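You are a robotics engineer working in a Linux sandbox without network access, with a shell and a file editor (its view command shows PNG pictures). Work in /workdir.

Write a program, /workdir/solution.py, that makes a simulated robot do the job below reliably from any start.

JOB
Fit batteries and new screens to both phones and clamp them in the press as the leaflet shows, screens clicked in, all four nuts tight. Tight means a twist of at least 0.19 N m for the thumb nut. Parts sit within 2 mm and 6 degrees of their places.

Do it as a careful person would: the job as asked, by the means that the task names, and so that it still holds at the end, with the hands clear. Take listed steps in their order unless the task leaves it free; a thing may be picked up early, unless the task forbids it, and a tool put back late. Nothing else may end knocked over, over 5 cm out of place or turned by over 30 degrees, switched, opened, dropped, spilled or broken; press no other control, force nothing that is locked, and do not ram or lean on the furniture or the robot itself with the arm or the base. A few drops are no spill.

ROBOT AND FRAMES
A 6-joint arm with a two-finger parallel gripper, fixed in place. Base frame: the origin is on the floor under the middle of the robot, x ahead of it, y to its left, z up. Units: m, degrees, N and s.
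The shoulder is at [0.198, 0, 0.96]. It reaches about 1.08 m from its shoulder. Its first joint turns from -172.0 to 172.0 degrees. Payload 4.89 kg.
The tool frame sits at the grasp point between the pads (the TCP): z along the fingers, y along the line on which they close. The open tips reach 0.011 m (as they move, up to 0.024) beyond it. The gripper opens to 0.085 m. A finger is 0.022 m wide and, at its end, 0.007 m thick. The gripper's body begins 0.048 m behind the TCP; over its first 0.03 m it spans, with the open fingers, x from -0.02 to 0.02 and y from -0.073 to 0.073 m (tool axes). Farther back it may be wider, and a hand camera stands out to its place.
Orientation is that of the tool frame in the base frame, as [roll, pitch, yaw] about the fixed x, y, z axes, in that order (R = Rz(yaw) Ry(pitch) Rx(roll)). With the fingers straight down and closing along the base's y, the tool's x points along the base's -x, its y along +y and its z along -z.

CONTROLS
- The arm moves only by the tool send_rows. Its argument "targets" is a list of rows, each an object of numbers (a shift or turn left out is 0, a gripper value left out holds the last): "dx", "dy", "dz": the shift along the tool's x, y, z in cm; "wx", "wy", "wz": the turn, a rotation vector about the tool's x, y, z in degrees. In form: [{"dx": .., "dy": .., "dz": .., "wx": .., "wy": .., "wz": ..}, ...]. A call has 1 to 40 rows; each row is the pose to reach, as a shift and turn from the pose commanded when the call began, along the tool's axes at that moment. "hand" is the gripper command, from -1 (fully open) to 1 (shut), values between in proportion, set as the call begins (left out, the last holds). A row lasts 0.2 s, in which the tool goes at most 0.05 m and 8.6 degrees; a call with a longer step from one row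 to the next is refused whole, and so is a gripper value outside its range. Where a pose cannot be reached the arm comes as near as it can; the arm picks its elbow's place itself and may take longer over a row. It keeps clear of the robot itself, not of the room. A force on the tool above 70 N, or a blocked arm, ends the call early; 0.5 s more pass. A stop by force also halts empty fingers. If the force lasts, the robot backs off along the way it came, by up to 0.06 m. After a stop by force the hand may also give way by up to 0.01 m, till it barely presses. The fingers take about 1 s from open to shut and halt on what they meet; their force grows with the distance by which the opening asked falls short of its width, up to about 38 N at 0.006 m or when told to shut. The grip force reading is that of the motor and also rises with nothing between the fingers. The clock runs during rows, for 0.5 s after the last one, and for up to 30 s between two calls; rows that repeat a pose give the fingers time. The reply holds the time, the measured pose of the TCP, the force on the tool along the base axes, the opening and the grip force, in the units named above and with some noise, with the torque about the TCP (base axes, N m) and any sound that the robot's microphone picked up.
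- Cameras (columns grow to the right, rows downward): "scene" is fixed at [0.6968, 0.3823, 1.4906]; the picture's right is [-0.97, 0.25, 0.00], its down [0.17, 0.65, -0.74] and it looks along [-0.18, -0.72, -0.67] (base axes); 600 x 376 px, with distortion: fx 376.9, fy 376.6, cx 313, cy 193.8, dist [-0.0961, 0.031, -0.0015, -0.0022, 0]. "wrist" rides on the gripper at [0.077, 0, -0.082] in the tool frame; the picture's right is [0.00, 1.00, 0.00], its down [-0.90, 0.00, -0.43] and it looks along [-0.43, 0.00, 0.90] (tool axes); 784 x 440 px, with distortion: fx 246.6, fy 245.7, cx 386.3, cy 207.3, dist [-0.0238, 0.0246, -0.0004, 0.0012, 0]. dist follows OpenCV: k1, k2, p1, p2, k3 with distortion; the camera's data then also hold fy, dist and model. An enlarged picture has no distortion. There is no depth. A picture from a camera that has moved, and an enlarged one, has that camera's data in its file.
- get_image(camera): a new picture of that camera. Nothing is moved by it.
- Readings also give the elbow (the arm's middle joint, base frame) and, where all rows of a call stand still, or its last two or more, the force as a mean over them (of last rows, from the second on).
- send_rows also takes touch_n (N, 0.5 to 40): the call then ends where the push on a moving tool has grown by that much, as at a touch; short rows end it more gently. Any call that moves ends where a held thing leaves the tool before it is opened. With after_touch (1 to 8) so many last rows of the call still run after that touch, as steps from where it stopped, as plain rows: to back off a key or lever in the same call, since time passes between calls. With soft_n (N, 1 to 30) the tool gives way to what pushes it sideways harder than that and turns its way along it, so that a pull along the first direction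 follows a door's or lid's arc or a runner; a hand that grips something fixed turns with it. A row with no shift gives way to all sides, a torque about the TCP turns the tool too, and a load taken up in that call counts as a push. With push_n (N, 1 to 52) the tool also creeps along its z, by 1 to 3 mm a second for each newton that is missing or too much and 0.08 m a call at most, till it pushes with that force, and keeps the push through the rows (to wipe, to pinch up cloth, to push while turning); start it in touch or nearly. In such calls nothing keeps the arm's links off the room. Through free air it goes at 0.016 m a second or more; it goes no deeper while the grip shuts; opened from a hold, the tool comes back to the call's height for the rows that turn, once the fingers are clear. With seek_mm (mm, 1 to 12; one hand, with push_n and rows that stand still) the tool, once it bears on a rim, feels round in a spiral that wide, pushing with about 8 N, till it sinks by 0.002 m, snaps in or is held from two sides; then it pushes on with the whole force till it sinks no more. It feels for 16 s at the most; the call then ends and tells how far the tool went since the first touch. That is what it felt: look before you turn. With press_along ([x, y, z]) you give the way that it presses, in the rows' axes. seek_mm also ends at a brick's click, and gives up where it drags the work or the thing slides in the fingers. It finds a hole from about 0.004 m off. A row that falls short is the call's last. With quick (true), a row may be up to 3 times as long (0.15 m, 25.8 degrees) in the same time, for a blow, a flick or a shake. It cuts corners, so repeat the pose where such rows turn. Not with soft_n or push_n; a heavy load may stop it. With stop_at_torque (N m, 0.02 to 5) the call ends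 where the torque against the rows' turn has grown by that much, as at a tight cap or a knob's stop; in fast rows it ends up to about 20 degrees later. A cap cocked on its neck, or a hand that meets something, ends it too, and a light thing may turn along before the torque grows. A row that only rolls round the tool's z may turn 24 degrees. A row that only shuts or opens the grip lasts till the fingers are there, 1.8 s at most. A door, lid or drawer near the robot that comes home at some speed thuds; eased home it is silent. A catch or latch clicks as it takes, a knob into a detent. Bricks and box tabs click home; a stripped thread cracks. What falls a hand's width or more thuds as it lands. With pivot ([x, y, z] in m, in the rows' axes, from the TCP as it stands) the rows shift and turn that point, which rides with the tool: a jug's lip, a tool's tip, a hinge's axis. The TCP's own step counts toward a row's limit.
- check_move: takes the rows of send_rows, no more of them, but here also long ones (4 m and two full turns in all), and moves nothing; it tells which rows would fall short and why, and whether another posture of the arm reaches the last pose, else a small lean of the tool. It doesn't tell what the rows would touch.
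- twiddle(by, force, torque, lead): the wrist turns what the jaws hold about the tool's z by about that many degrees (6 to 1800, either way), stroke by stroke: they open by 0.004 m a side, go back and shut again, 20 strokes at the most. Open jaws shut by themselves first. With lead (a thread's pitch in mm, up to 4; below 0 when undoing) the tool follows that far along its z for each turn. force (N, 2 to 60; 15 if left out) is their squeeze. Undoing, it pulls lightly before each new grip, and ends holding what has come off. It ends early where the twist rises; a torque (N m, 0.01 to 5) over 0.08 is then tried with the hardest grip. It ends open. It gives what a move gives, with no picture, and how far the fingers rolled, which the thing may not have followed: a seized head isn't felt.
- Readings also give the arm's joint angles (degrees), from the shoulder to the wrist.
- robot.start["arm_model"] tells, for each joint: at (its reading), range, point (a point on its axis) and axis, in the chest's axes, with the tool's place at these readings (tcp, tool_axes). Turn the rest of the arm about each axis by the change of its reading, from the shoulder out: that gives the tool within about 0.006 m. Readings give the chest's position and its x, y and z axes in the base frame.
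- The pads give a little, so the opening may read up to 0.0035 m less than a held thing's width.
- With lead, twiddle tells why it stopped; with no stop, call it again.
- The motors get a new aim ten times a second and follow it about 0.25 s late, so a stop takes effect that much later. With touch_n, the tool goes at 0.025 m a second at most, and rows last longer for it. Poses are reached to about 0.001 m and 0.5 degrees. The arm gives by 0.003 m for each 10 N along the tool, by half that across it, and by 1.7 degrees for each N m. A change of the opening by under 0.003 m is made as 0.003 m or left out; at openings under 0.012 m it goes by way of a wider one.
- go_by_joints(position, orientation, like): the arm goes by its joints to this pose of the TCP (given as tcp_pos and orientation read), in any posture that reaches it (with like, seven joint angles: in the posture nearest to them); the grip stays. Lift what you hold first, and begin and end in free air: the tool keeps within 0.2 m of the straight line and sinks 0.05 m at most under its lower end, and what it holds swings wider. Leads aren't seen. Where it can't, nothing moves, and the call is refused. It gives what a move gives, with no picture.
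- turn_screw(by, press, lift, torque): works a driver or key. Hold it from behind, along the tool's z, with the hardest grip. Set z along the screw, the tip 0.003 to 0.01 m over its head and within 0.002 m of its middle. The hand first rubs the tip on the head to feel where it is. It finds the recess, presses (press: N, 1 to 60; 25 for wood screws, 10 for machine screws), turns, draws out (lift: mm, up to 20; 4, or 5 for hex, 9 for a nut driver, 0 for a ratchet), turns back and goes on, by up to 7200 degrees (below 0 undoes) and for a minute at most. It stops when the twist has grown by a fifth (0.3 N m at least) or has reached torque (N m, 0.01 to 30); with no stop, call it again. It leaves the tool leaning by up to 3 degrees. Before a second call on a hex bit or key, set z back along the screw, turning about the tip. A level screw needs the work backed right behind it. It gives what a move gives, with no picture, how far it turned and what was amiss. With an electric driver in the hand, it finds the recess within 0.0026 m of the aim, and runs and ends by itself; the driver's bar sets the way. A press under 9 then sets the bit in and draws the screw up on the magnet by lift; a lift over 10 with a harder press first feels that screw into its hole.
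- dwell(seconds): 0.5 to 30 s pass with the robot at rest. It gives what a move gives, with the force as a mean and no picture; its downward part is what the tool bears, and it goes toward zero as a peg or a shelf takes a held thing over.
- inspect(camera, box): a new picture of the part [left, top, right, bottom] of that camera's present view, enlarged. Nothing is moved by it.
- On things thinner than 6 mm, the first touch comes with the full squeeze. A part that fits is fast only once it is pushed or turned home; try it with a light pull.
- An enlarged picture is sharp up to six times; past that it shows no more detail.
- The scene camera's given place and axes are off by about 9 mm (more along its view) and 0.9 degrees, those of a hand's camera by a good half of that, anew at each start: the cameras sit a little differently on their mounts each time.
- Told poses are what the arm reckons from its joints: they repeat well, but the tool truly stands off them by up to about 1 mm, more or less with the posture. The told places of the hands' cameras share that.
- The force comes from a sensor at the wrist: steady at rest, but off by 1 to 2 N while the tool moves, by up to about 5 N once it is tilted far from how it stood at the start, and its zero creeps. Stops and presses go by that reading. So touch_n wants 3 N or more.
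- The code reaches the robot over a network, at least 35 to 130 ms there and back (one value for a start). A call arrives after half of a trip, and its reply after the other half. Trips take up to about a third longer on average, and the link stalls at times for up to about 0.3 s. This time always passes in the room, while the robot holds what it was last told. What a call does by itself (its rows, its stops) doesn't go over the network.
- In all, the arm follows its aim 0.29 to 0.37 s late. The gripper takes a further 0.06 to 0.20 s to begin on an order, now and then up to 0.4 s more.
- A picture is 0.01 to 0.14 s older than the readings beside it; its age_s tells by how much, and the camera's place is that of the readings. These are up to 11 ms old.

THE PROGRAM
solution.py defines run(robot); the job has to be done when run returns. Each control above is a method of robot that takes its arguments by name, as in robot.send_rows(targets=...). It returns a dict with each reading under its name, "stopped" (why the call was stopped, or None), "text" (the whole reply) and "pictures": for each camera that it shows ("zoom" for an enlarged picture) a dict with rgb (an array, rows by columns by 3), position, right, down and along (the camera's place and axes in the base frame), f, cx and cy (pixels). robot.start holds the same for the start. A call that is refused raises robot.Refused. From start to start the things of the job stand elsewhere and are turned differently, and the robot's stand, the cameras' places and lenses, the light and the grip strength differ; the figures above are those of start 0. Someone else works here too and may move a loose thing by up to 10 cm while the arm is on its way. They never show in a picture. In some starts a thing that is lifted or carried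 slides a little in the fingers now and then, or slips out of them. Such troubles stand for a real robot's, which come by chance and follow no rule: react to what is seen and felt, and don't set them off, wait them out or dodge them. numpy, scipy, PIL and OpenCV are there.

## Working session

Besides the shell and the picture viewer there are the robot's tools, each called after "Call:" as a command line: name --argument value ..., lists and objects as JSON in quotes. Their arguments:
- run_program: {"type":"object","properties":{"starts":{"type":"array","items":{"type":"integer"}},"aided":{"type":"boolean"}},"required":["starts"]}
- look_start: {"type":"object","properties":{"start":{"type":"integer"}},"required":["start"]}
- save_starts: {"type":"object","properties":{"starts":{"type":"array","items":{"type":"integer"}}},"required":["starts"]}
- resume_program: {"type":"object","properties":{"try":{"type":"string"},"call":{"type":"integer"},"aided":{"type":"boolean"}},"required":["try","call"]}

Start 0 reads:
clock: 0.0
tcp_pos: [0.1952, -0.4122, 1.0546]
orientation: [180.0, 0.0, 180.0]
wrist_force: [0.0, 0.0, 0.0]
ft_torque: [0.0, 0.0, 0.0]
finger_gap: 0.0853
grip_force: 0.0
joint angles: [-89.8, -9.6, 0.0, 111.7, 102.2, 90.0, -89.8]
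elbow: [0.0673, 0.071, 1.3791]
chest position: [0.0, 0.0, 0.9599]
chest axes: [[1.0, 0.0, 0.0], [0.0, 1.0, 0.0], [0.0, 0.0, 1.0]]
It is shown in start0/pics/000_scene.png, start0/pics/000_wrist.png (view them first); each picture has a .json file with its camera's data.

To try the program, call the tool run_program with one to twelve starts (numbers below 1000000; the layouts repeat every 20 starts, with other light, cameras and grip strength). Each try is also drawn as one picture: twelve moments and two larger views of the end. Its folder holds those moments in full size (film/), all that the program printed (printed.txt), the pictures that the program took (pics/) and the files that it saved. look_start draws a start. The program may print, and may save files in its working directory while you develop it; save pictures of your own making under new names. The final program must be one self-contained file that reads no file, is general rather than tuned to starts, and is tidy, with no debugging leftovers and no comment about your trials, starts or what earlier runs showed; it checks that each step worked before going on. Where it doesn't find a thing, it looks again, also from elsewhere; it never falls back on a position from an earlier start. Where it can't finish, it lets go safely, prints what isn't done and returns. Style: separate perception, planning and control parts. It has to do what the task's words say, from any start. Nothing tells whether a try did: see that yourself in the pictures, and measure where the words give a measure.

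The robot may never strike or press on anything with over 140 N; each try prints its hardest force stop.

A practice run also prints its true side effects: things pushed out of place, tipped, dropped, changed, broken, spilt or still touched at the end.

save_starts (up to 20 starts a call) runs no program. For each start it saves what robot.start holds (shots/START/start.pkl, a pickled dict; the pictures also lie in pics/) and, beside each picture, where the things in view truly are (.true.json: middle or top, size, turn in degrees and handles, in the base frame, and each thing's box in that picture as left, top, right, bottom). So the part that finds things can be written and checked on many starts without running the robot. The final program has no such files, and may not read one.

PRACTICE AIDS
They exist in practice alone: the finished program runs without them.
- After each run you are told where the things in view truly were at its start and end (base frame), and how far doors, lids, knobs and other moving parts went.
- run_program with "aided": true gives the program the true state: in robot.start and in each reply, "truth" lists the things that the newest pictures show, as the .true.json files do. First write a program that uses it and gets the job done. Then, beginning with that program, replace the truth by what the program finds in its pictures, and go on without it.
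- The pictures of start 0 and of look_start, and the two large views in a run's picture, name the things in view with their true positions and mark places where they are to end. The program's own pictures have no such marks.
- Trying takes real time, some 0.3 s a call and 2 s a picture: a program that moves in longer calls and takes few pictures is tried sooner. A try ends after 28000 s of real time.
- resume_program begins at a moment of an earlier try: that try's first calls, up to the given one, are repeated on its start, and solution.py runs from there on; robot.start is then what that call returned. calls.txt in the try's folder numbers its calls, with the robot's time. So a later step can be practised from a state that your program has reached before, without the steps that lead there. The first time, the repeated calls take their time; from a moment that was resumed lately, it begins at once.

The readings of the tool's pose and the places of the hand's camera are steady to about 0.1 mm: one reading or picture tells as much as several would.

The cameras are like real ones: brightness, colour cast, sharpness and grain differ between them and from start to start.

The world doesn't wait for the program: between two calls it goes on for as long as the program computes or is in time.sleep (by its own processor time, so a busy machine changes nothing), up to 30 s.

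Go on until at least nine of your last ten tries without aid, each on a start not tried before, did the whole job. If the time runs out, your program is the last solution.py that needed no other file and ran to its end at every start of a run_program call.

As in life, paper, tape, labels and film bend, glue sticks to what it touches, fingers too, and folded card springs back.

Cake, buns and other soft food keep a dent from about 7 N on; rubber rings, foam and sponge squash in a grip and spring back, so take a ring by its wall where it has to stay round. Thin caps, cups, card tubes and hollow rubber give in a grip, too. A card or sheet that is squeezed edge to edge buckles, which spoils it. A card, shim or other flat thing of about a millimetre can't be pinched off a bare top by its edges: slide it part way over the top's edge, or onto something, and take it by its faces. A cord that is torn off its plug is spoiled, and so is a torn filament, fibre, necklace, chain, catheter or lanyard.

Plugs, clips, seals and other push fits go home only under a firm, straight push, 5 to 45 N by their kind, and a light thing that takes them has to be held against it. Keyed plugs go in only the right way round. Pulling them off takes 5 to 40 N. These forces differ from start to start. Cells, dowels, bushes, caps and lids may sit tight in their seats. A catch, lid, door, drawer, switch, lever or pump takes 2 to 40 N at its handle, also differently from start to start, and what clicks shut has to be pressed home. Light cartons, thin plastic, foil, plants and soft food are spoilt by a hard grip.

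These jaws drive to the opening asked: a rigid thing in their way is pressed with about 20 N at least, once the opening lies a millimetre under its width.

```bash
cd /workdir; ls -laR . | head -50; cat start0/pics/*.json; nproc; free -g; python3 -c "import cv2, scipy, numpy; print(cv2.__version__, scipy.__version__, numpy.__version__)"
```

```text
.:
total 16
drwxr-xr-x  4 agent agent 4096 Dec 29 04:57 .
drwxr-xr-x 22 root  root  4096 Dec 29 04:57 ..
drwxr-xr-x  2 agent agent 4096 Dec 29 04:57 pics
drwxr-xr-x  3 agent agent 4096 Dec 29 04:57 start0

./pics:
total 8
drwxr-xr-x 2 agent agent 4096 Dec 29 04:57 .
drwxr-xr-x 4 agent agent 4096 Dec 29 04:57 ..

./start0:
total 12
drwxr-xr-x 3 agent agent 4096 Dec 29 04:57 .
drwxr-xr-x 4 agent agent 4096 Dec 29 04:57 ..
drwxr-xr-x 2 agent agent 4096 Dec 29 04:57 pics

./start0/pics:
total 876
drwxr-xr-x 2 agent agent   4096 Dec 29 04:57 .
drwxr-xr-x 3 agent agent   4096 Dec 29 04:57 ..
-rw-r--r-- 1 agent agent    277 Jan  1  1970 000_scene.json
-rw-r--r-- 1 agent agent 383087 Jan  1  1970 000_scene.png
-rw-r--r-- 1 agent agent    274 Jan  1  1970 000_wrist.json
-rw-r--r-- 1 agent agent 493291 Jan  1  1970 000_wrist.png
{"position": [0.6968, 0.3823, 1.4906], "right": [-0.9691, 0.2467, 0.0], "down": [0.1664, 0.6537, -0.7382], "along": [-0.1821, -0.7154, -0.6746], "f": 376.9, "cx": 313.0, "cy": 193.8, "fy": 376.6, "dist": [-0.0961, 0.031, -0.0015, -0.0022, 0], "model": "radial", "age_s": 0.029}{"position": [0.1188, -0.412, 1.1356], "right": [0.0008, 1.0, -0.0001], "down": [0.902, -0.0007, 0.4317], "along": [0.4317, -0.0004, -0.902], "f": 246.6, "cx": 386.3, "cy": 207.3, "fy": 245.7, "dist": [-0.0238, 0.0246, -0.0004, 0.0012, 0], "model": "radial", "age_s": 0.051}2
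               total        used        free      shared  buff/cache   available
Mem:               3           0           3           0           0           3
Swap:              0           0           0
4.12.0 1.16.1 2.3.5
```

View /workdir/start0/pics/000_scene.png

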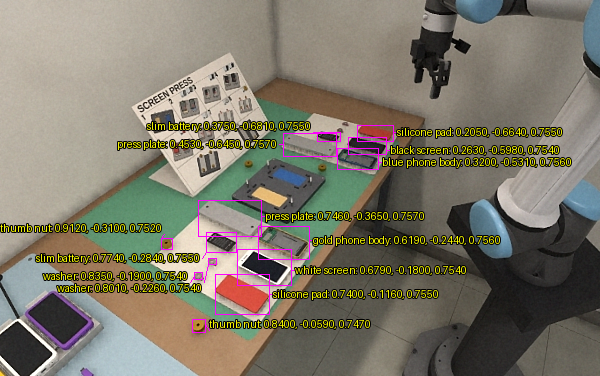

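View /workdir/start0/pics/000_wrist.png

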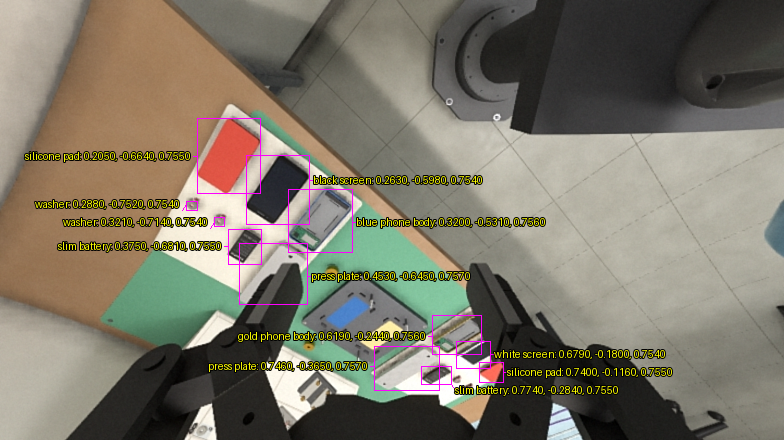

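Call:
save_starts --starts '[0,1,2,3,4,5,6,7,8,9,10,11,12,13,14,15,16,17,18,19]'

```text
shots/0: start.pkl, pics/000_scene.true.json, pics/000_wrist.true.json
shots/1: start.pkl, pics/000_scene.true.json, pics/000_wrist.true.json
shots/2: start.pkl, pics/000_scene.true.json, pics/000_wrist.true.json
shots/3: start.pkl, pics/000_scene.true.json, pics/000_wrist.true.json
shots/4: start.pkl, pics/000_scene.true.json, pics/000_wrist.true.json
shots/5: start.pkl, pics/000_scene.true.json, pics/000_wrist.true.json
shots/6: start.pkl, pics/000_scene.true.json, pics/000_wrist.true.json
shots/7: start.pkl, pics/000_scene.true.json, pics/000_wrist.true.json
shots/8: start.pkl, pics/000_scene.true.json, pics/000_wrist.true.json
shots/9: start.pkl, pics/000_scene.true.json, pics/000_wrist.true.json
shots/10: start.pkl, pics/000_scene.true.json, pics/000_wrist.true.json
shots/11: start.pkl, pics/000_scene.true.json, pics/000_wrist.true.json
shots/12: start.pkl, pics/000_scene.true.json, pics/000_wrist.true.json
shots/13: start.pkl, pics/000_scene.true.json, pics/000_wrist.true.json
shots/14: start.pkl, pics/000_scene.true.json, pics/000_wrist.true.json
shots/15: start.pkl, pics/000_scene.true.json, pics/000_wrist.true.json
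shots/16: start.pkl, pics/000_scene.true.json, pics/000_wrist.true.json
shots/17: start.pkl, pics/000_scene.true.json, pics/000_wrist.true.json
shots/18: start.pkl, pics/000_scene.true.json, pics/000_wrist.true.json
shots/19: start.pkl, pics/000_scene.true.json, pics/000_wrist.true.json
```

```bash
cd /workdir; ls -R shots | head -30; cat shots/0/pics/*scene*.true.json; echo; cat shots/0/pics/*wrist*.true.json; python3 -c "
import pickle
d=pickle.load(open('shots/0/start.pkl','rb'))
for k,v in d.items():
    if k!='pictures': print(k,v)
for k,v in d['pictures'].items(): print(k,{a:b for a,b in v.items() if a!='rgb'})
"
```

```text
shots:
0
1
10
11
12
13
14
15
16
17
18
19
2
3
4
5
6
7
8
9

shots/0:
pics
start.pkl

shots/0/pics:
000_scene.json
000_scene.png
000_scene.true.json
{"time_s": 0.0, "things": [{"name": "gold phone body", "centre": [0.619, -0.244, 0.756], "size": [0.058, 0.124, 0.007], "yaw": -133.0, "tilt": 0, "foot_top_z": [0.753, 0.76], "box": [258, 226, 309, 259]}, {"name": "slim battery", "centre": [0.774, -0.284, 0.755], "size": [0.034, 0.072, 0.004], "yaw": -133.0, "tilt": 0, "foot_top_z": [0.753, 0.757], "box": [206, 232, 236, 252]}, {"name": "silicone pad", "centre": [0.74, -0.116, 0.755], "size": [0.054, 0.118, 0.005], "yaw": -133.0, "tilt": 0, "foot_top_z": [0.753, 0.758], "box": [215, 274, 269, 314]}, {"name": "press plate", "centre": [0.746, -0.365, 0.757], "size": [0.056, 0.18, 0.008], "yaw": -133.0, "tilt": 0, "foot_top_z": [0.753, 0.761], "box": [198, 200, 261, 236]}, {"name": "washer", "centre": [0.801, -0.226, 0.754], "size": [0.018, 0.018, 0.002], "yaw": -133.0, "tilt": 0, "foot_top_z": [0.753, 0.755], "box": [208, 258, 216, 264]}, {"name": "washer", "centre": [0.835, -0.19, 0.754], "size": [0.018, 0.018, 0.002], "yaw": -133.0, "tilt": 0, "foot_top_z":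 [0.753, 0.755], "box": [194, 272, 202, 279]}, {"name": "blue phone body", "centre": [0.32, -0.531, 0.756], "size": [0.058, 0.124, 0.007], "yaw": -131.0, "tilt": 0, "foot_top_z": [0.753, 0.76], "box": [337, 148, 378, 169]}, {"name": "slim battery", "centre": [0.375, -0.681, 0.755], "size": [0.034, 0.072, 0.004], "yaw": -131.0, "tilt": 0, "foot_top_z": [0.753, 0.757], "box": [317, 132, 340, 141]}, {"name": "silicone pad", "centre": [0.205, -0.664, 0.755], "size": [0.054, 0.118, 0.005], "yaw": -131.0, "tilt": 0, "foot_top_z": [0.753, 0.758], "box": [357, 125, 393, 141]}, {"name": "press plate", "centre": [0.453, -0.645, 0.757], "size": [0.056, 0.18, 0.008], "yaw": -131.0, "tilt": 0, "foot_top_z": [0.753, 0.761], "box": [283, 133, 336, 156]}, {"name": "washer", "centre": [0.321, -0.714, 0.754], "size": [0.018, 0.018, 0.002], "yaw": -131.0, "tilt": 0, "foot_top_z": [0.753, 0.755]}, {"name": "washer", "centre": [0.288, -0.752, 0.754], "size": [0.018, 0.018, 0.002], "yaw": -131.0, "tilt": 0, "foot_top_z": [0.753, 0.755]}, {"name": "white screen", "centre": [0.679, -0.18, 0.754], "size": [0.058, 0.124, 0.002], "yaw": -133.0, "tilt": 0, "foot_top_z": [0.753, 0.755], "box": [237, 249, 291, 285]}, {"name": "thumb nut", "centre": [0.912, -0.31, 0.752], "size": [0.026, 0.026, 0.015], "yaw": 81.0, "tilt": 0, "foot_top_z": [0.745, 0.76], "box": [161, 238, 172, 249]}, {"name": "thumb nut", "centre": [0.84, -0.059, 0.747], "size": [0.026, 0.026, 0.015], "yaw": -150.0, "tilt": 0, "foot_top_z": [0.74, 0.755], "box": [192, 319, 205, 332]}, {"name": "black screen", "centre": [0.263, -0.598, 0.754], "size": [0.058, 0.124, 0.002], "yaw": -131.0, "tilt": 0, "foot_top_z": [0.753, 0.755], "box": [348, 137, 386, 154]}]}
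{"time_s": 0.0, "things": [{"name": "gold phone body", "centre": [0.619, -0.244, 0.756], "size": [0.058, 0.124, 0.007], "yaw": -133.0, "tilt": 0, "foot_top_z": [0.753, 0.76], "box": [432, 315, 481, 354]}, {"name": "slim battery", "centre": [0.774, -0.284, 0.755], "size": [0.034, 0.072, 0.004], "yaw": -133.0, "tilt": 0, "foot_top_z": [0.753, 0.757], "box": [421, 366, 451, 384]}, {"name": "silicone pad", "centre": [0.74, -0.116, 0.755], "size": [0.054, 0.118, 0.005], "yaw": -133.0, "tilt": 0, "foot_top_z": [0.753, 0.758], "box": [479, 362, 503, 382]}, {"name": "press plate", "centre": [0.746, -0.365, 0.757], "size": [0.056, 0.18, 0.008], "yaw": -133.0, "tilt": 0, "foot_top_z": [0.753, 0.761], "box": [374, 346, 439, 390]}, {"name": "washer", "centre": [0.801, -0.226, 0.754], "size": [0.018, 0.018, 0.002], "yaw": -133.0, "tilt": 0, "foot_top_z": [0.753, 0.755]}, {"name": "washer", "centre": [0.835, -0.19, 0.754], "size": [0.018, 0.018, 0.002], "yaw": -133.0, "tilt": 0, "foot_top_z": [0.753, 0.755]}, {"name": "blue phone body", "centre": [0.32, -0.531, 0.756], "size": [0.058, 0.124, 0.007], "yaw": -131.0, "tilt": 0, "foot_top_z": [0.753, 0.76], "box": [288, 189, 352, 252]}, {"name": "slim battery", "centre": [0.375, -0.681, 0.755], "size": [0.034, 0.072, 0.004], "yaw": -131.0, "tilt": 0, "foot_top_z": [0.753, 0.757], "box": [228, 229, 261, 264]}, {"name": "silicone pad", "centre": [0.205, -0.664, 0.755], "size": [0.054, 0.118, 0.005], "yaw": -131.0, "tilt": 0, "foot_top_z": [0.753, 0.758], "box": [197, 118, 260, 193]}, {"name": "press plate", "centre": [0.453, -0.645, 0.757], "size": [0.056, 0.18, 0.008], "yaw": -131.0, "tilt": 0, "foot_top_z": [0.753, 0.761], "box": [239, 243, 307, 304]}, {"name": "washer", "centre": [0.321, -0.714, 0.754], "size": [0.018, 0.018, 0.002], "yaw":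 -131.0, "tilt": 0, "foot_top_z": [0.753, 0.755], "box": [214, 217, 224, 226]}, {"name": "washer", "centre": [0.288, -0.752, 0.754], "size": [0.018, 0.018, 0.002], "yaw": -131.0, "tilt": 0, "foot_top_z": [0.753, 0.755], "box": [186, 201, 197, 210]}, {"name": "white screen", "centre": [0.679, -0.18, 0.754], "size": [0.058, 0.124, 0.002], "yaw": -133.0, "tilt": 0, "foot_top_z": [0.753, 0.755], "box": [456, 341, 490, 368]}, {"name": "thumb nut", "centre": [0.912, -0.31, 0.752], "size": [0.026, 0.026, 0.015], "yaw": 81.0, "tilt": 0, "foot_top_z": [0.745, 0.76]}, {"name": "thumb nut", "centre": [0.84, -0.059, 0.747], "size": [0.026, 0.026, 0.015], "yaw": -150.0, "tilt": 0, "foot_top_z": [0.74, 0.755]}, {"name": "black screen", "centre": [0.263, -0.598, 0.754], "size": [0.058, 0.124, 0.002], "yaw": -131.0, "tilt": 0, "foot_top_z": [0.753, 0.755], "box": [246, 155, 309, 224]}]}stopped None
text clock: 0.0
tcp_pos: [0.1952, -0.4122, 1.0546]
orientation: [180.0, 0.0, 180.0]
wrist_force: [0.0, 0.0, 0.0]
ft_torque: [0.0, 0.0, 0.0]
finger_gap: 0.0853
grip_force: 0.0
joint angles: [-89.8, -9.6, 0.0, 111.7, 102.2, 90.0, -89.8]
elbow: [0.0673, 0.071, 1.3791]
chest position: [0.0, 0.0, 0.9599]
chest axes: [[1.0, 0.0, 0.0], [0.0, 1.0, 0.0], [0.0, 0.0, 1.0]]
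clock 0.0
tcp_pos [0.1952, -0.4122, 1.0546]
orientation [180.0, 0.0, 180.0]
wrist_force [0.0, 0.0, 0.0]
ft_torque [0.0, 0.0, 0.0]
finger_gap 0.0853
grip_force 0.0
joint angles [-89.8, -9.6, 0.0, 111.7, 102.2, 90.0, -89.8]
elbow [0.0673, 0.071, 1.3791]
chest position [0.0, 0.0, 0.9599]
chest axes [[1.0, 0.0, 0.0], [0.0, 1.0, 0.0], [0.0, 0.0, 1.0]]
arm_model {'at': [-89.83, -9.58, 0.0, 111.72, 102.17, 90.02, -89.83], 'range': [[-170.0, 170.0], [-95.0, 112.0], [0.0, 0.0], [2.0, 164.0], [-66.0, 273.0], [-170.0, 170.0], [-175.0, 175.0]], 'point': [[0.06, 0.0, 0.0], [0.198, 0.0004, 0.0], [0.198, 0.0004, 0.0], [0.0668, 0.0707, 0.4191], [0.0679, -0.3125, 0.3366], [0.1949, -0.3121, 0.3366], [0.1952, -0.4122, 0.2366]], 'axis': [[0.0, 0.0, 1.0], [1.0, 0.003, 0.0], [0.0, 0.0, 0.0], [1.0, 0.003, 0.0], [-1.0, -0.003, 0.0], [-0.003, 1.0, -0.0003], [-0.0003, -0.0003, -1.0]], 'slides': [False, False, False, False, False, False, False], 'tcp': [0.1952, -0.4122, 0.0946], 'tool_axes': [[-1.0, 0.0, 0.0003], [0.0, 1.0, -0.0003], [-0.0003, -0.0003, -1.0]]}
scene {'position': array([0.6968, 0.3823, 1.4906]), 'right': array([-0.9691,  0.2467,  0.    ]), 'down': array([ 0.1664,  0.6537, -0.7382]), 'along': array([-0.1821, -0.7154, -0.6746]), 'f': 376.9, 'cx': 313.0, 'cy': 193.8, 'fy': 376.6, 'dist': array([-0.0961,  0.031 , -0.0015, -0.0022,  0.    ]), 'model': 'radial', 'age_s': 0.029}
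wrist {'position': array([ 0.1188, -0.412 ,  1.1356]), 'right': array([ 8.e-04,  1.e+00, -1.e-04]), 'down': array([ 9.020e-01, -7.000e-04,  4.317e-01]), 'along': array([ 4.317e-01, -4.000e-04, -9.020e-01]), 'f': 246.6, 'cx': 386.3, 'cy': 207.3, 'fy': 245.7, 'dist': array([-0.0238,  0.0246, -0.0004,  0.0012,  0.    ]), 'model': 'radial', 'age_s': 0.051}
```

```bash
cd /workdir; mkdir -p tmp; python3 -c "
import pickle,cv2,numpy as np
for cam in ['scene','wrist']:
  for part in range(2):
    ims=[]
    for s in range(part*10,part*10+10):
        d=pickle.load(open(f'shots/{s}/start.pkl','rb'))
        im=d['pictures'][cam]['rgb'][:,:,::-1].copy()
        im=cv2.resize(im,(600,376)) if cam=='scene' else cv2.resize(im,(600,337))
        cv2.putText(im,str(s),(10,30),0,1,(0,0,255),2)
        ims.append(im)
    ims+= [ims[0]*0]*2
    cv2.imwrite(f'tmp/m_{cam}{part}.png',np.vstack([np.hstack(ims[i*3:i*3+3]) for i in range(4)]))
for s in range(20):
    d=pickle.load(open(f'shots/{s}/start.pkl','rb'))
    print(s,d['tcp_pos'],d['orientation'],d['joint angles'],d['chest position'],d['pictures']['scene']['position'],d['pictures']['scene']['rgb'].shape,d['pictures']['wrist']['rgb'].shape,d['pictures']['wrist']['f'])
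"
```

```text
0 [0.1952, -0.4122, 1.0546] [180.0, 0.0, 180.0] [-89.8, -9.6, 0.0, 111.7, 102.2, 90.0, -89.8] [0.0, 0.0, 0.9599] [0.6968 0.3823 1.4906] (376, 600, 3) (440, 784, 3) 246.6
1 [0.4179, -0.2229, 1.1035] [180.0, 0.1, 180.0] [-50.5, -12.4, 0.0, 106.7, 94.4, 89.9, -50.5] [0.0002, 0.0001, 0.9602] [0.8034 0.3038 1.4995] (376, 600, 3) (440, 784, 3) 246.6
2 [0.0282, -0.5977, 1.0352] [-180.0, 0.0, 179.9] [-106.0, 14.0, 0.0, 90.0, 104.1, 90.0, -105.9] [-0.0002, 0.0001, 0.96] [0.5639 0.3936 1.5087] (376, 600, 3) (440, 784, 3) 246.6
3 [0.2963, -0.4058, 1.0295] [180.0, 0.0, -180.0] [-76.4, -3.4, 0.0, 110.1, 106.7, 90.0, -76.4] [0.0, 0.0001, 0.9601] [0.6837 0.4856 1.5801] (376, 600, 3) (440, 784, 3) 246.6
4 [0.3329, -0.3248, 1.0693] [-179.8, 0.0, 180.0] [-68.3, -11.5, 0.0, 111.1, 99.8, 90.1, -68.3] [0.0001, 0.0001, 0.9603] [0.9004 0.2677 1.5916] (376, 600, 3) (440, 784, 3) 246.6
5 [0.5256, -0.1688, 1.0791] [180.0, 0.0, 179.9] [-35.6, -1.3, 0.0, 100.7, 99.3, 90.0, -35.6] [-0.0001, -0.0002, 0.9599] [0.4609 0.4458 1.5012] (376, 600, 3) (440, 784, 3) 246.6
6 [0.5303, 0.1805, 1.0613] [180.0, 0.0, -180.0] [5.6, 0.3, 0.0, 101.7, 102.0, 90.0, 5.6] [0.0, 0.0, 0.96] [0.696  0.3297 1.685 ] (376, 600, 3) (440, 784, 3) 246.6
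7 [0.5788, 0.1835, 1.1023] [-180.0, 0.0, -180.0] [5.4, 5.9, 0.0, 89.7, 95.6, 90.0, 5.4] [0.0, -0.0001, 0.96] [-0.0847 -0.2601  1.7239] (376, 600, 3) (440, 784, 3) 246.6
8 [0.277, -0.493, 1.0887] [180.0, 0.0, 180.0] [-80.6, 4.5, 0.0, 93.3, 97.8, 90.0, -80.6] [-0.0001, 0.0001, 0.9599] [0.4326 0.4514 1.4603] (376, 600, 3) (440, 784, 3) 246.6
9 [0.5555, -0.3208, 1.0559] [-180.0, 0.0, 180.0] [-46.0, 12.3, 0.0, 89.1, 101.4, 90.0, -46.1] [0.0001, 0.0, 0.9599] [1.151  0.6084 1.625 ] (376, 600, 3) (440, 784, 3) 246.6
10 [0.3979, -0.308, 1.0662] [180.0, 0.0, 179.9] [-59.4, -6.5, 0.0, 107.4, 101.0, 90.0, -59.3] [0.0002, -0.0, 0.9599] [0.7996 0.3785 1.5734] (376, 600, 3) (440, 784, 3) 246.6
11 [0.5372, 0.1591, 1.0554] [179.8, 0.0, -180.0] [2.9, 0.3, 0.0, 102.6, 102.9, 89.8, 2.9] [0.0, -0.0001, 0.9599] [ 0.1716 -0.2101  1.8205] (376, 600, 3) (440, 784, 3) 246.6
12 [0.5584, 0.0469, 1.0293] [-180.0, 0.0, 180.0] [-10.1, 1.0, 0.0, 105.9, 106.8, 90.0, -10.1] [-0.0, 0.0, 0.96] [0.3191 0.5049 1.4111] (376, 600, 3) (440, 784, 3) 246.6
13 [0.5602, 0.0206, 1.0811] [180.0, 0.1, -180.0] [-13.2, -0.6, 0.0, 99.8, 99.2, 90.0, -13.1] [0.0001, -0.0001, 0.9599] [0.6054 0.443  1.4853] (376, 600, 3) (440, 784, 3) 246.6
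14 [0.4483, -0.4357, 0.9978] [-180.0, 0.0, 180.0] [-61.6, 13.5, 0.0, 96.4, 109.9, 90.0, -61.6] [-0.0, 0.0, 0.9598] [0.8616 0.6567 1.8166] (376, 600, 3) (440, 784, 3) 246.6
15 [0.4877, -0.1524, 1.0869] [180.0, 0.0, -180.0] [-36.8, -7.4, 0.0, 105.1, 97.7, 90.0, -36.7] [0.0001, 0.0, 0.9601] [-0.2255 -0.2407  1.554 ] (376, 600, 3) (440, 784, 3) 246.6
16 [0.5476, 0.0008, 0.9964] [179.9, -0.1, -180.0] [-15.9, 0.7, 0.0, 111.2, 111.8, 89.9, -15.9] [0.0, -0.0001, 0.96] [0.6276 0.5129 1.5198] (376, 600, 3) (440, 784, 3) 246.6
17 [0.4101, -0.4829, 1.0723] [180.0, 0.0, 180.0] [-67.0, 12.7, 0.0, 86.0, 98.8, 90.0, -67.0] [0.0001, 0.0002, 0.96] [0.6794 0.489  1.3793] (376, 600, 3) (440, 784, 3) 246.6
18 [0.4477, -0.3232, 1.0578] [-180.0, 0.0, -180.0] [-55.2, 0.6, 0.0, 102.0, 102.5, 90.0, -55.2] [-0.0001, -0.0002, 0.9601] [0.6733 0.6271 1.8899] (376, 600, 3) (440, 784, 3) 246.6
19 [0.4753, -0.1851, 1.0389] [-179.6, -0.1, -179.7] [-40.9, -6.0, 0.0, 111.1, 105.3, 90.4, -41.2] [-0.0, 0.0, 0.9602] [0.9619 0.2582 1.4242] (376, 600, 3) (440, 784, 3) 246.6
```

View /workdir/tmp/m_scene0.png

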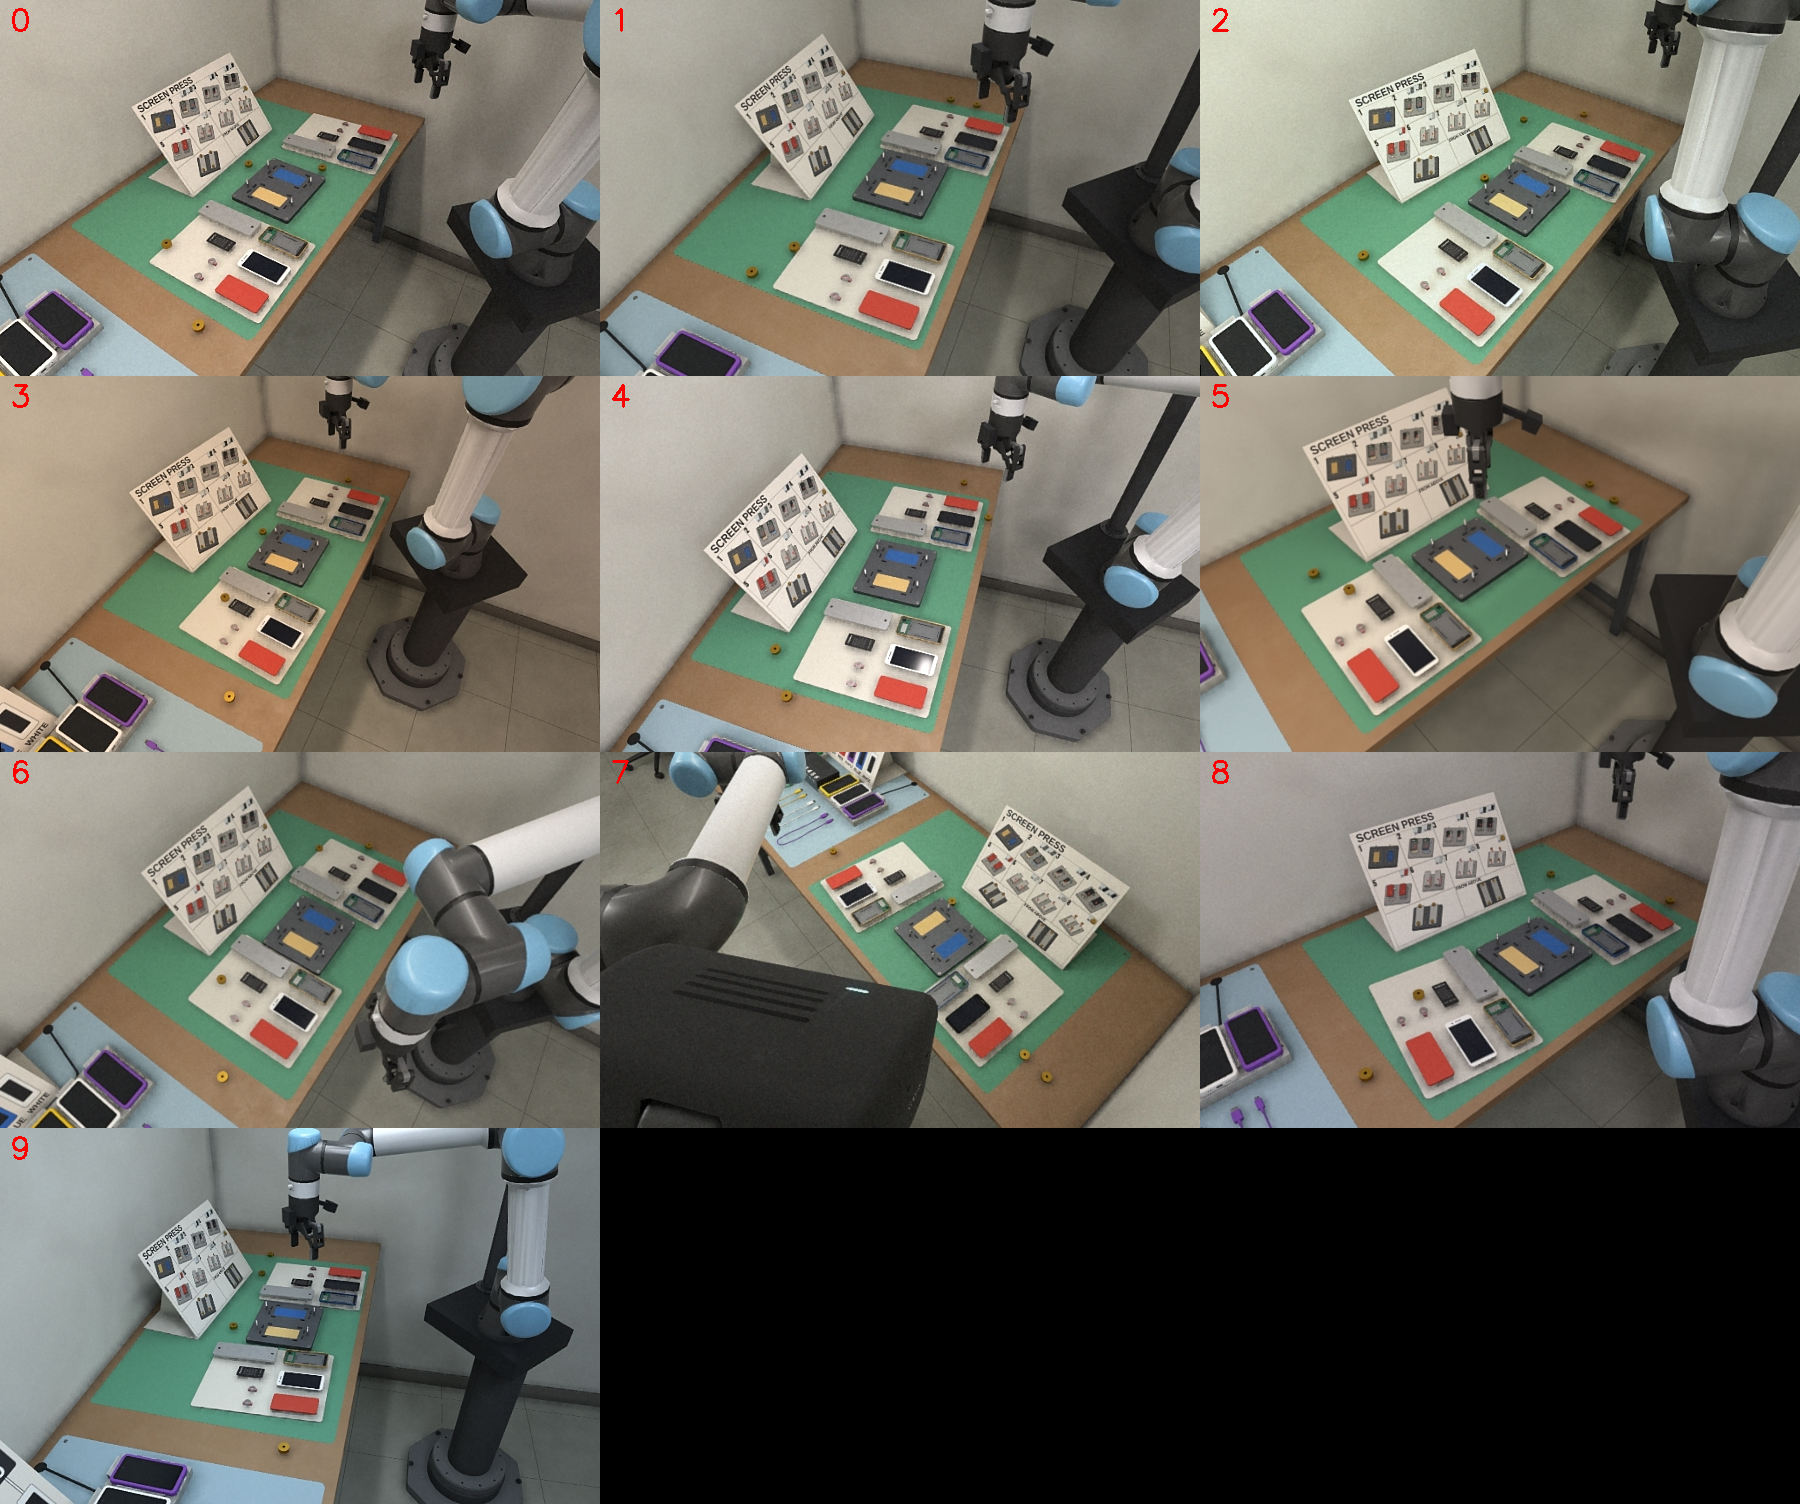

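View /workdir/tmp/m_scene1.png

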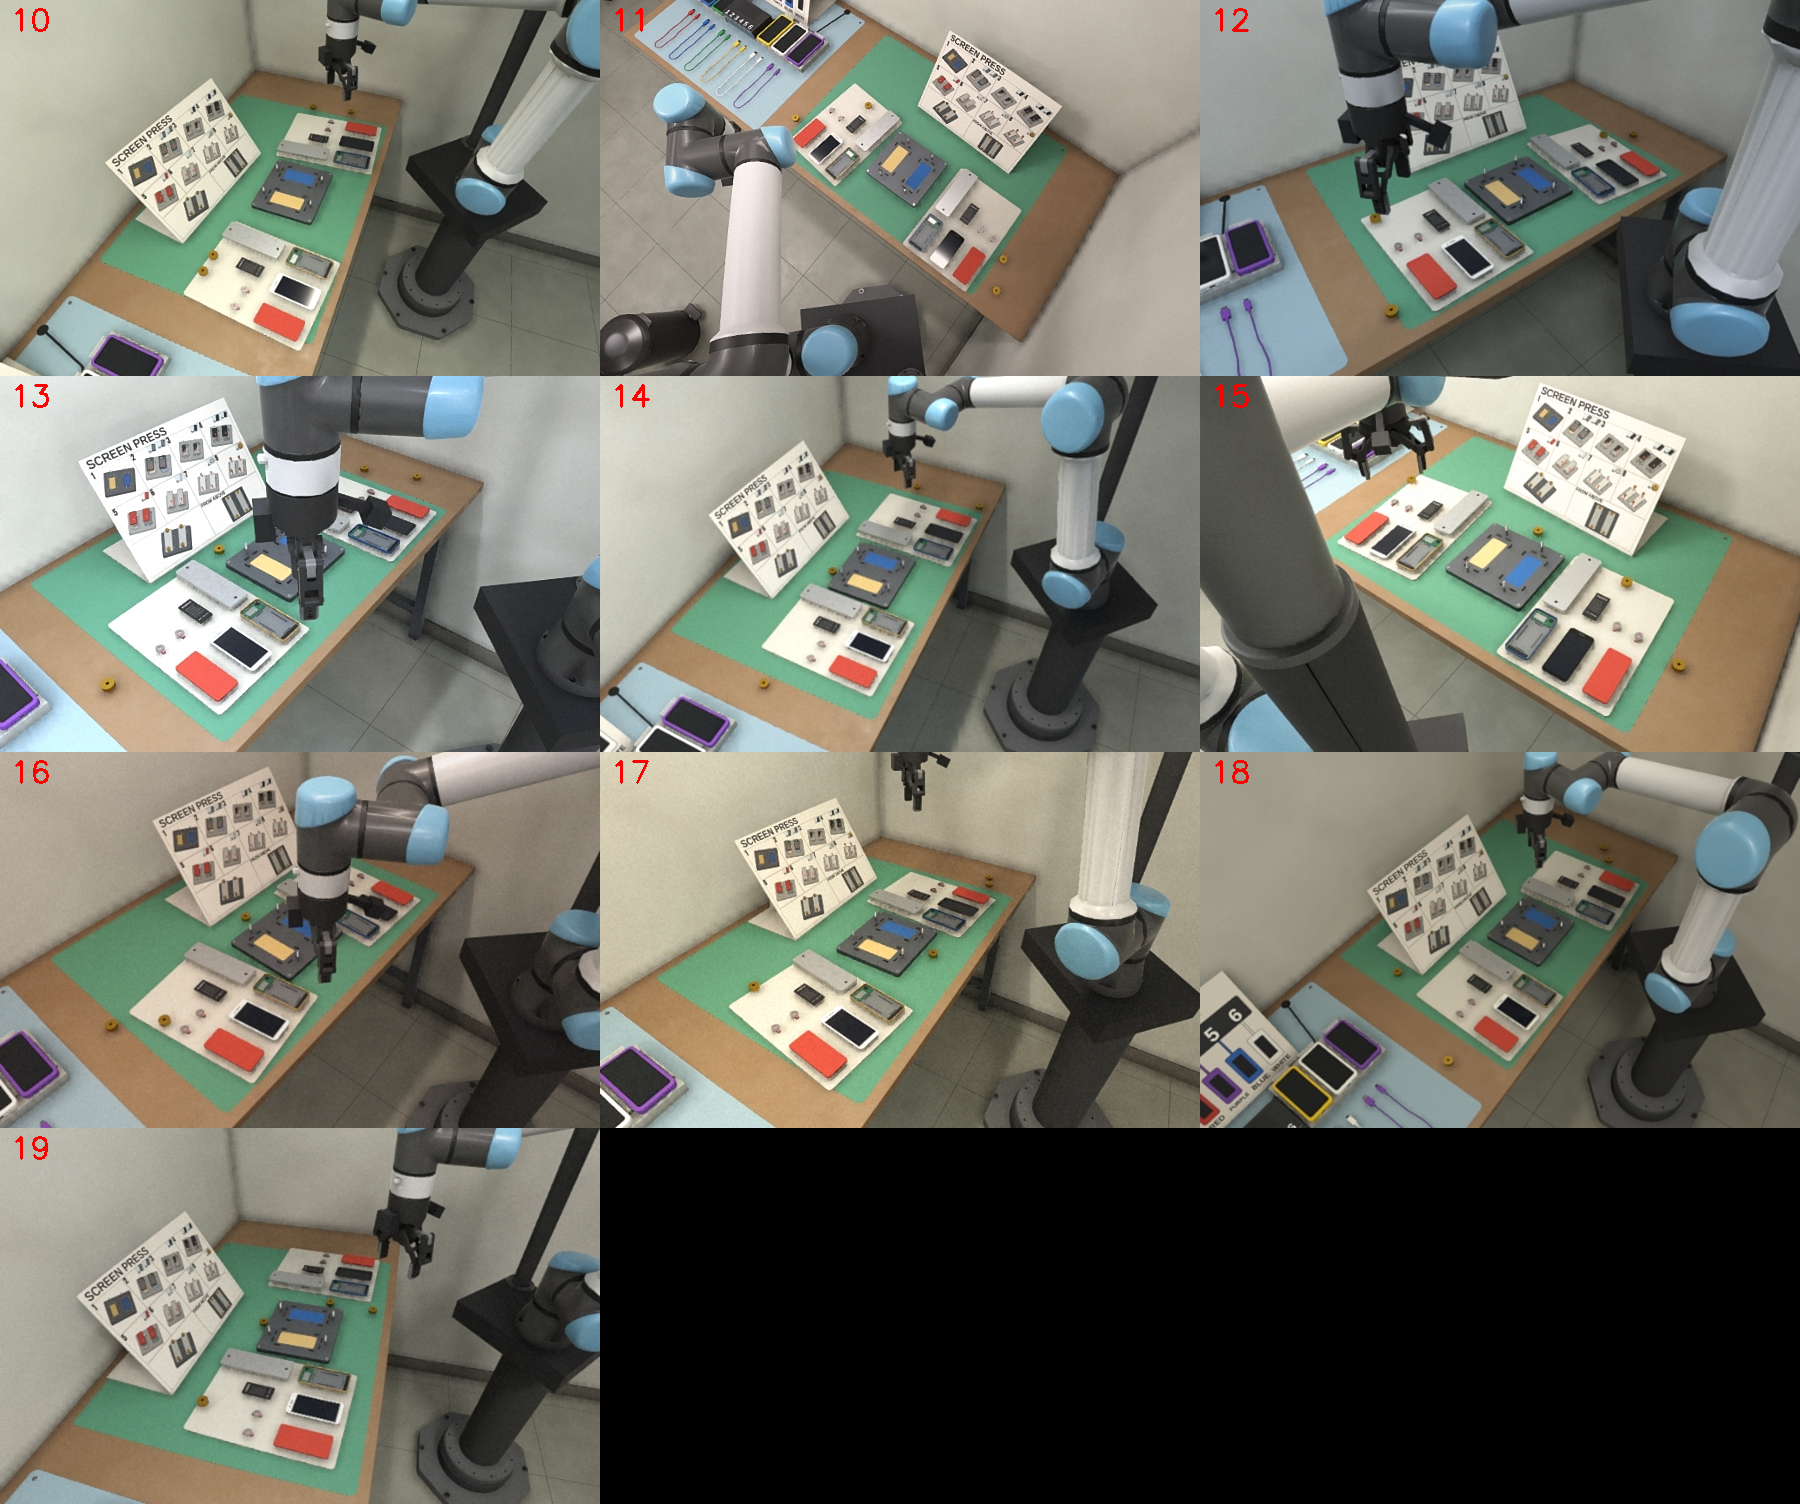

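```bash
cd /workdir; cat > tmp/tab.py <<'E'
import json,numpy as np
for s in range(20):
    T={}
    L=[]
    for c in ['scene','wrist']:
        for t in json.load(open(f'shots/{s}/pics/000_{c}.true.json'))['things']:
            k=(t['name'],tuple(t['centre']))
            T[k]=t
    print('---',s)
    g=[t for t in T.values() if t['name']=='gold phone body']
    b=[t for t in T.values() if t['name']=='blue phone body']
    for ref in g+b:
        a=np.radians(ref['yaw']);R=np.array([[np.cos(a),-np.sin(a)],[np.sin(a),np.cos(a)]])
        out=[]
        for t in T.values():
            d=R.T@(np.array(t['centre'][:2])-ref['centre'][:2])
            if np.hypot(*d)<0.26 and t is not ref and t['name']!='thumb nut': out.append(f"{t['name'].split()[-1][:4]}({d[0]*1e3:.0f},{d[1]*1e3:.0f},{t['yaw']-ref['yaw']:.0f})")
        print(ref['name'][:4],ref['centre'],ref['yaw'],' '.join(out))
    print('   nuts',[t['centre'] for t in T.values() if t['name']=='thumb nut'], set(t['name'] for t in T.values())-{'gold phone body','blue phone body','slim battery','silicone pad','press plate','washer','white screen','black screen','thumb nut'})
E
python3 tmp/tab.py
```

```text
--- 0
gold [0.619, -0.244, 0.756] -133.0 batt(-76,141,0) pad(-176,1,0) plat(2,175,0) wash(-137,121,0) wash(-187,121,0) scre(-88,0,0)
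blue [0.32, -0.531, 0.756] -131.0 batt(77,140,0) pad(176,0,0) plat(-1,175,0) wash(137,121,0) wash(188,121,0) scre(88,1,0)
   nuts [[0.912, -0.31, 0.752], [0.84, -0.059, 0.747]] set()
--- 1
gold [0.568, -0.23, 0.756] -135.0 batt(-78,139,0) pad(-175,-1,0) plat(-1,175,0) wash(-139,119,0) wash(-189,118,0) scre(-88,-1,0)
blue [0.312, -0.469, 0.756] -137.0 batt(78,141,0) pad(175,0,0) plat(-0,175,0) wash(138,120,0) wash(188,120,0) scre(88,0,0)
   nuts [[0.942, -0.314, 0.747], [0.837, -0.35, 0.747]] set()
--- 2
gold [0.48, -0.17, 0.756] -137.0 batt(-79,139,0) pad(-176,-1,0) plat(-1,175,0) wash(-139,119,0) wash(-189,119,0) scre(-88,-1,0)
blue [0.226, -0.407, 0.756] -131.0 batt(77,140,0) pad(176,0,0) plat(-1,175,0) wash(137,121,0) wash(187,120,0) scre(87,0,0)
   nuts [[0.538, -0.474, 0.747], [0.85, -0.231, 0.747]] set()
--- 3
gold [0.563, -0.031, 0.756] -139.0 batt(-77,140,0) pad(-176,0,0) plat(1,174,0) wash(-137,121,0) wash(-188,121,0) scre(-89,0,0)
blue [0.291, -0.292, 0.756] -134.0 batt(78,141,0) pad(177,1,0) plat(-0,175,0) wash(138,121,0) wash(188,120,0) scre(88,1,0)
   nuts [[0.798, 0.157, 0.747], [0.752, -0.139, 0.752]] set()
--- 4
gold [0.63, -0.172, 0.756] -135.0 batt(-78,140,0) pad(-175,0,0) plat(0,175,0) wash(-138,120,0) wash(-188,120,0) scre(-88,-0,0)
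blue [0.37, -0.432, 0.756] -135.0 batt(78,140,0) pad(177,0,0) plat(1,175,0) wash(139,120,0) wash(188,120,0) scre(88,-1,0)
   nuts [[0.983, -0.301, 0.747], [0.994, -0.166, 0.747]] set()
--- 5
gold [0.618, -0.099, 0.756] -137.0 batt(-78,140,0) pad(-176,-1,0) plat(-0,175,0) wash(-138,119,0) wash(-189,119,0) scre(-88,-0,0)
blue [0.384, -0.333, 0.756] -138.0 batt(78,139,0) pad(176,-1,0) plat(0,175,0) wash(138,119,0) wash(188,120,0) scre(89,-0,0)
   nuts [[0.96, -0.25, 0.747], [0.854, -0.197, 0.752]] set()
--- 6
gold [0.586, -0.105, 0.756] -135.0 batt(-76,140,0) pad(-175,1,0) plat(2,175,0) wash(-136,121,0) wash(-187,122,0) scre(-87,1,0)
blue [0.37, -0.337, 0.756] -137.0 batt(79,140,0) pad(176,-0,0) plat(1,176,0) scre(88,-0,0)
   nuts [[0.825, -0.178, 0.752], [0.848, 0.087, 0.747], [0.446, -0.625, 0.752], [0.269, -0.606, 0.747]] set()
--- 7
gold [0.613, -0.061, 0.756] -139.0 batt(-77,140,0) pad(-176,0,0) plat(1,175,0) wash(-137,121,0) scre(-87,0,0)
blue [0.366, -0.314, 0.756] -135.0 batt(80,139,0) pad(177,-1,0) plat(2,175,0) wash(139,119,0) wash(190,119,0) scre(88,-1,0)
   nuts [[0.684, -0.314, 0.747], [0.867, 0.119, 0.747], [0.15, -0.582, 0.747]] set()
--- 8
gold [0.491, -0.159, 0.756] -144.0 batt(-77,140,0) pad(-176,1,0) plat(1,175,0) wash(-137,121,0) wash(-187,121,0) scre(-88,1,0)
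blue [0.271, -0.443, 0.756] -140.0 batt(79,140,0) pad(176,-2,0) plat(2,175,0) wash(139,119,0) wash(190,119,0) scre(88,-1,0)
   nuts [[0.746, -0.011, 0.747], [0.694, -0.22, 0.752]] set()
--- 9
gold [0.597, -0.245, 0.756] -133.0 batt(-79,139,0) pad(-176,-1,0) plat(-1,176,0) wash(-139,119,0) wash(-189,119,0) scre(-88,-0,0)
blue [0.339, -0.444, 0.756] -134.0 batt(79,140,0) pad(176,-1,0) plat(1,175,0) wash(139,119,0) scre(88,-1,0)
   nuts [[0.697, -0.503, 0.747], [0.81, -0.015, 0.747], [0.37, -0.844, 0.747]] set()
--- 10
gold [0.617, -0.02, 0.756] -139.0 batt(-77,140,0) pad(-176,0,0) plat(2,175,0) wash(-137,121,0) wash(-187,122,0) scre(-89,0,0)
blue [0.32, -0.318, 0.756] -131.0 batt(78,141,0) pad(176,0,0) plat(0,175,0) wash(138,120,0) wash(188,121,0) scre(89,0,0)
   nuts [[0.886, -0.116, 0.752], [0.848, -0.152, 0.752]] set()
--- 11
gold [0.632, -0.027, 0.756] -141.0 batt(-78,140,0) pad(-176,-0,0) plat(-1,176,0) wash(-188,120,0) scre(-88,1,0)
blue [0.351, -0.28, 0.756] -136.0 batt(77,141,0) pad(176,1,0) plat(-2,175,0) wash(137,120,0) scre(88,0,0)
   nuts [[0.852, -0.14, 0.752], [0.841, 0.134, 0.747], [0.135, -0.474, 0.747], [0.229, -0.517, 0.747]] set()
--- 12
gold [0.43, -0.151, 0.756] -133.0 batt(-79,140,0) pad(-176,-0,0) plat(-0,175,0) wash(-138,120,0) wash(-188,120,0) scre(-88,0,0)
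blue [0.218, -0.401, 0.756] -141.0 batt(78,140,0) pad(176,-1,0) plat(0,175,0) scre(87,-0,0)
   nuts [[0.729, -0.173, 0.752], [0.601, 0.072, 0.747], [0.179, -0.659, 0.752], [0.081, -0.686, 0.747]] set()
--- 13
gold [0.606, -0.224, 0.756] -136.0 batt(-78,139,0) pad(-176,-1,0) plat(-1,175,0) wash(-138,119,0) wash(-188,119,0) scre(-88,-1,0)
blue [0.332, -0.459, 0.756] -134.0 batt(77,140,0) pad(175,-0,0) plat(-0,175,0) wash(137,120,0) scre(88,-0,0)
   nuts [[0.712, -0.474, 0.747], [0.914, -0.105, 0.747], [0.278, -0.808, 0.747]] set()
--- 14
gold [0.618, -0.125, 0.756] -137.0 batt(-79,139,0) pad(-175,-2,0) plat(-1,175,0) wash(-139,118,0) wash(-189,118,0) scre(-88,-2,0)
blue [0.376, -0.346, 0.756] -136.0 batt(79,139,0) pad(176,-0,0) plat(0,175,0) wash(139,119,0) wash(189,119,0) scre(88,-1,0)
   nuts [[0.702, -0.37, 0.747], [0.966, -0.049, 0.747]] set()
--- 15
gold [0.621, -0.156, 0.756] -131.0 batt(-77,139,0) pad(-176,-0,0) plat(0,175,0) wash(-138,120,0) wash(-188,120,0) scre(-88,-1,0)
blue [0.336, -0.374, 0.756] -134.0 batt(79,140,0) pad(176,-1,0) plat(2,175,0) wash(139,120,0) wash(189,120,0) scre(88,-0,0)
   nuts [[0.649, -0.455, 0.747], [0.925, -0.142, 0.752]] set()
--- 16
gold [0.617, -0.134, 0.756] -127.0 batt(-79,140,0) pad(-176,-1,0) plat(-0,175,0) wash(-139,119,0) wash(-188,119,0) scre(-87,-1,0)
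blue [0.406, -0.349, 0.756] -137.0 batt(79,140,0) pad(176,-1,0) plat(0,175,0) wash(139,119,0) scre(88,-0,0)
   nuts [[0.871, -0.08, 0.752], [0.986, -0.082, 0.747], [0.694, -0.41, 0.747]] set()
--- 17
gold [0.592, -0.09, 0.756] -142.0 batt(-77,142,0) pad(-176,2,0) plat(1,175,0) wash(-137,121,0) wash(-187,122,0) scre(-88,1,0)
blue [0.338, -0.373, 0.756] -139.0 batt(77,141,0) pad(176,1,0) plat(-1,176,0) wash(137,121,0) wash(187,121,0) scre(88,0,0)
   nuts [[0.415, -0.232, 0.747], [0.866, -0.21, 0.752]] set()
--- 18
gold [0.485, -0.085, 0.756] -137.0 batt(-77,140,0) pad(-176,1,0) plat(2,175,0) wash(-137,120,0) wash(-187,121,0) scre(-87,0,0)
blue [0.228, -0.353, 0.756] -132.0 batt(77,140,0) pad(176,-0,0) plat(-1,174,0) wash(137,120,0) wash(188,120,0) scre(88,-0,0)
   nuts [[0.748, 0.089, 0.747], [0.87, -0.219, 0.747]] set()
--- 19
gold [0.636, -0.2, 0.756] -137.0 batt(-78,140,0) pad(-176,0,0) plat(0,175,0) wash(-138,120,0) wash(-187,120,0) scre(-88,0,0)
blue [0.363, -0.475, 0.756] -136.0 batt(78,140,0) pad(176,-0,0) plat(-0,175,0) wash(138,120,0) wash(188,120,0) scre(88,0,0)
   nuts [[0.669, -0.47, 0.747], [0.912, -0.286, 0.752]] set()
```

Call:
look_start --start 13

```text
clock: 0.0
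tcp_pos: [0.5602, 0.0206, 1.0811]
orientation: [180.0, 0.1, -180.0]
wrist_force: [0.0, 0.0, 0.0]
ft_torque: [0.0, 0.0, 0.0]
finger_gap: 0.0853
grip_force: 0.0
joint angles: [-13.2, -0.6, 0.0, 99.8, 99.2, 90.0, -13.1]
elbow: [0.0569, 0.0079, 1.3851]
chest position: [0.0001, -0.0001, 0.9599]
chest axes: [[1.0, 0.0, 0.0], [0.0, 1.0, 0.0], [0.0, 0.0, 1.0]]
pictures: runs/002_start13/pics/000_scene.png, runs/002_start13/pics/000_wrist.png
```

```bash
cd /workdir; cat > tmp/lib0.py <<'E'
import numpy as np, cv2, pickle, time
from scipy.spatial.transform import Rotation as Rot
def rot_of(r): return Rot.from_euler('xyz', r['orientation'], degrees=True).as_matrix()
def Rz(a): return Rot.from_euler('z', a, degrees=True).as_matrix()
def down(yaw, tilt=0):
    # tool x points along heading yaw
    return Rz(yaw) @ np.diag([1.,-1,-1]) @ Rot.from_euler('y', tilt, degrees=True).as_matrix()
class Arm:
    def __init__(s, robot):
        s.r=robot; s.last=robot.start
    @property
    def p(s): return np.array(s.last['tcp_pos'])
    @property
    def R(s): return rot_of(s.last)
    def go(s,p,R=None,step=0.04,**kw):
        for k in range(5):
            p0,R0=s.p,s.R
            R=R0 if R is None else R
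            d=R0.T@(np.array(p)-p0); w=Rot.from_matrix(R0.T@R).as_rotvec(degrees=True)
            n=max(1,int(np.ceil(max(np.linalg.norm(d)/step,np.linalg.norm(w)/8))))
            rows=[dict(zip(['dx','dy','dz','wx','wy','wz'],map(float,[*(d*100*i/n),*(w*i/n)]))) for i in range(1,min(n,39)+1)]
            s.last=s.r.send_rows(targets=rows+[rows[-1]],**kw)
            if n<=39: break
        return s.last
E
cat tmp/lib0.py > solution.py; cat >> solution.py <<'E'
def run(robot):
    a=Arm(robot)
    print(robot.start.keys())
    print(robot.start.get('truth'))
    r=robot.inspect(camera='scene',box=[125,45,275,195]); print(r['text'], r.keys())
    print({k:v for k,v in r['pictures']['zoom'].items() if k!='rgb'}, r['pictures']['zoom']['rgb'].shape)
    r=robot.inspect(camera='scene',box=[225,150,335,225])
    u=np.array([0.707,-0.707,0])
    r=a.go([0.55,-0.45,1.0],down(135)); print(r['text'], r.keys(), r['pictures'].keys())
    r=robot.get_image(camera='wrist')
    r=a.go([0.58,-0.52,0.95],down(135,-30)); print(r['text'])
    r=robot.get_image(camera='wrist')
    r=a.go([0.58,-0.52,0.95],down(135,30)); print(r['text'])
    r=robot.get_image(camera='wrist')
E
```

```text
(no output)
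```

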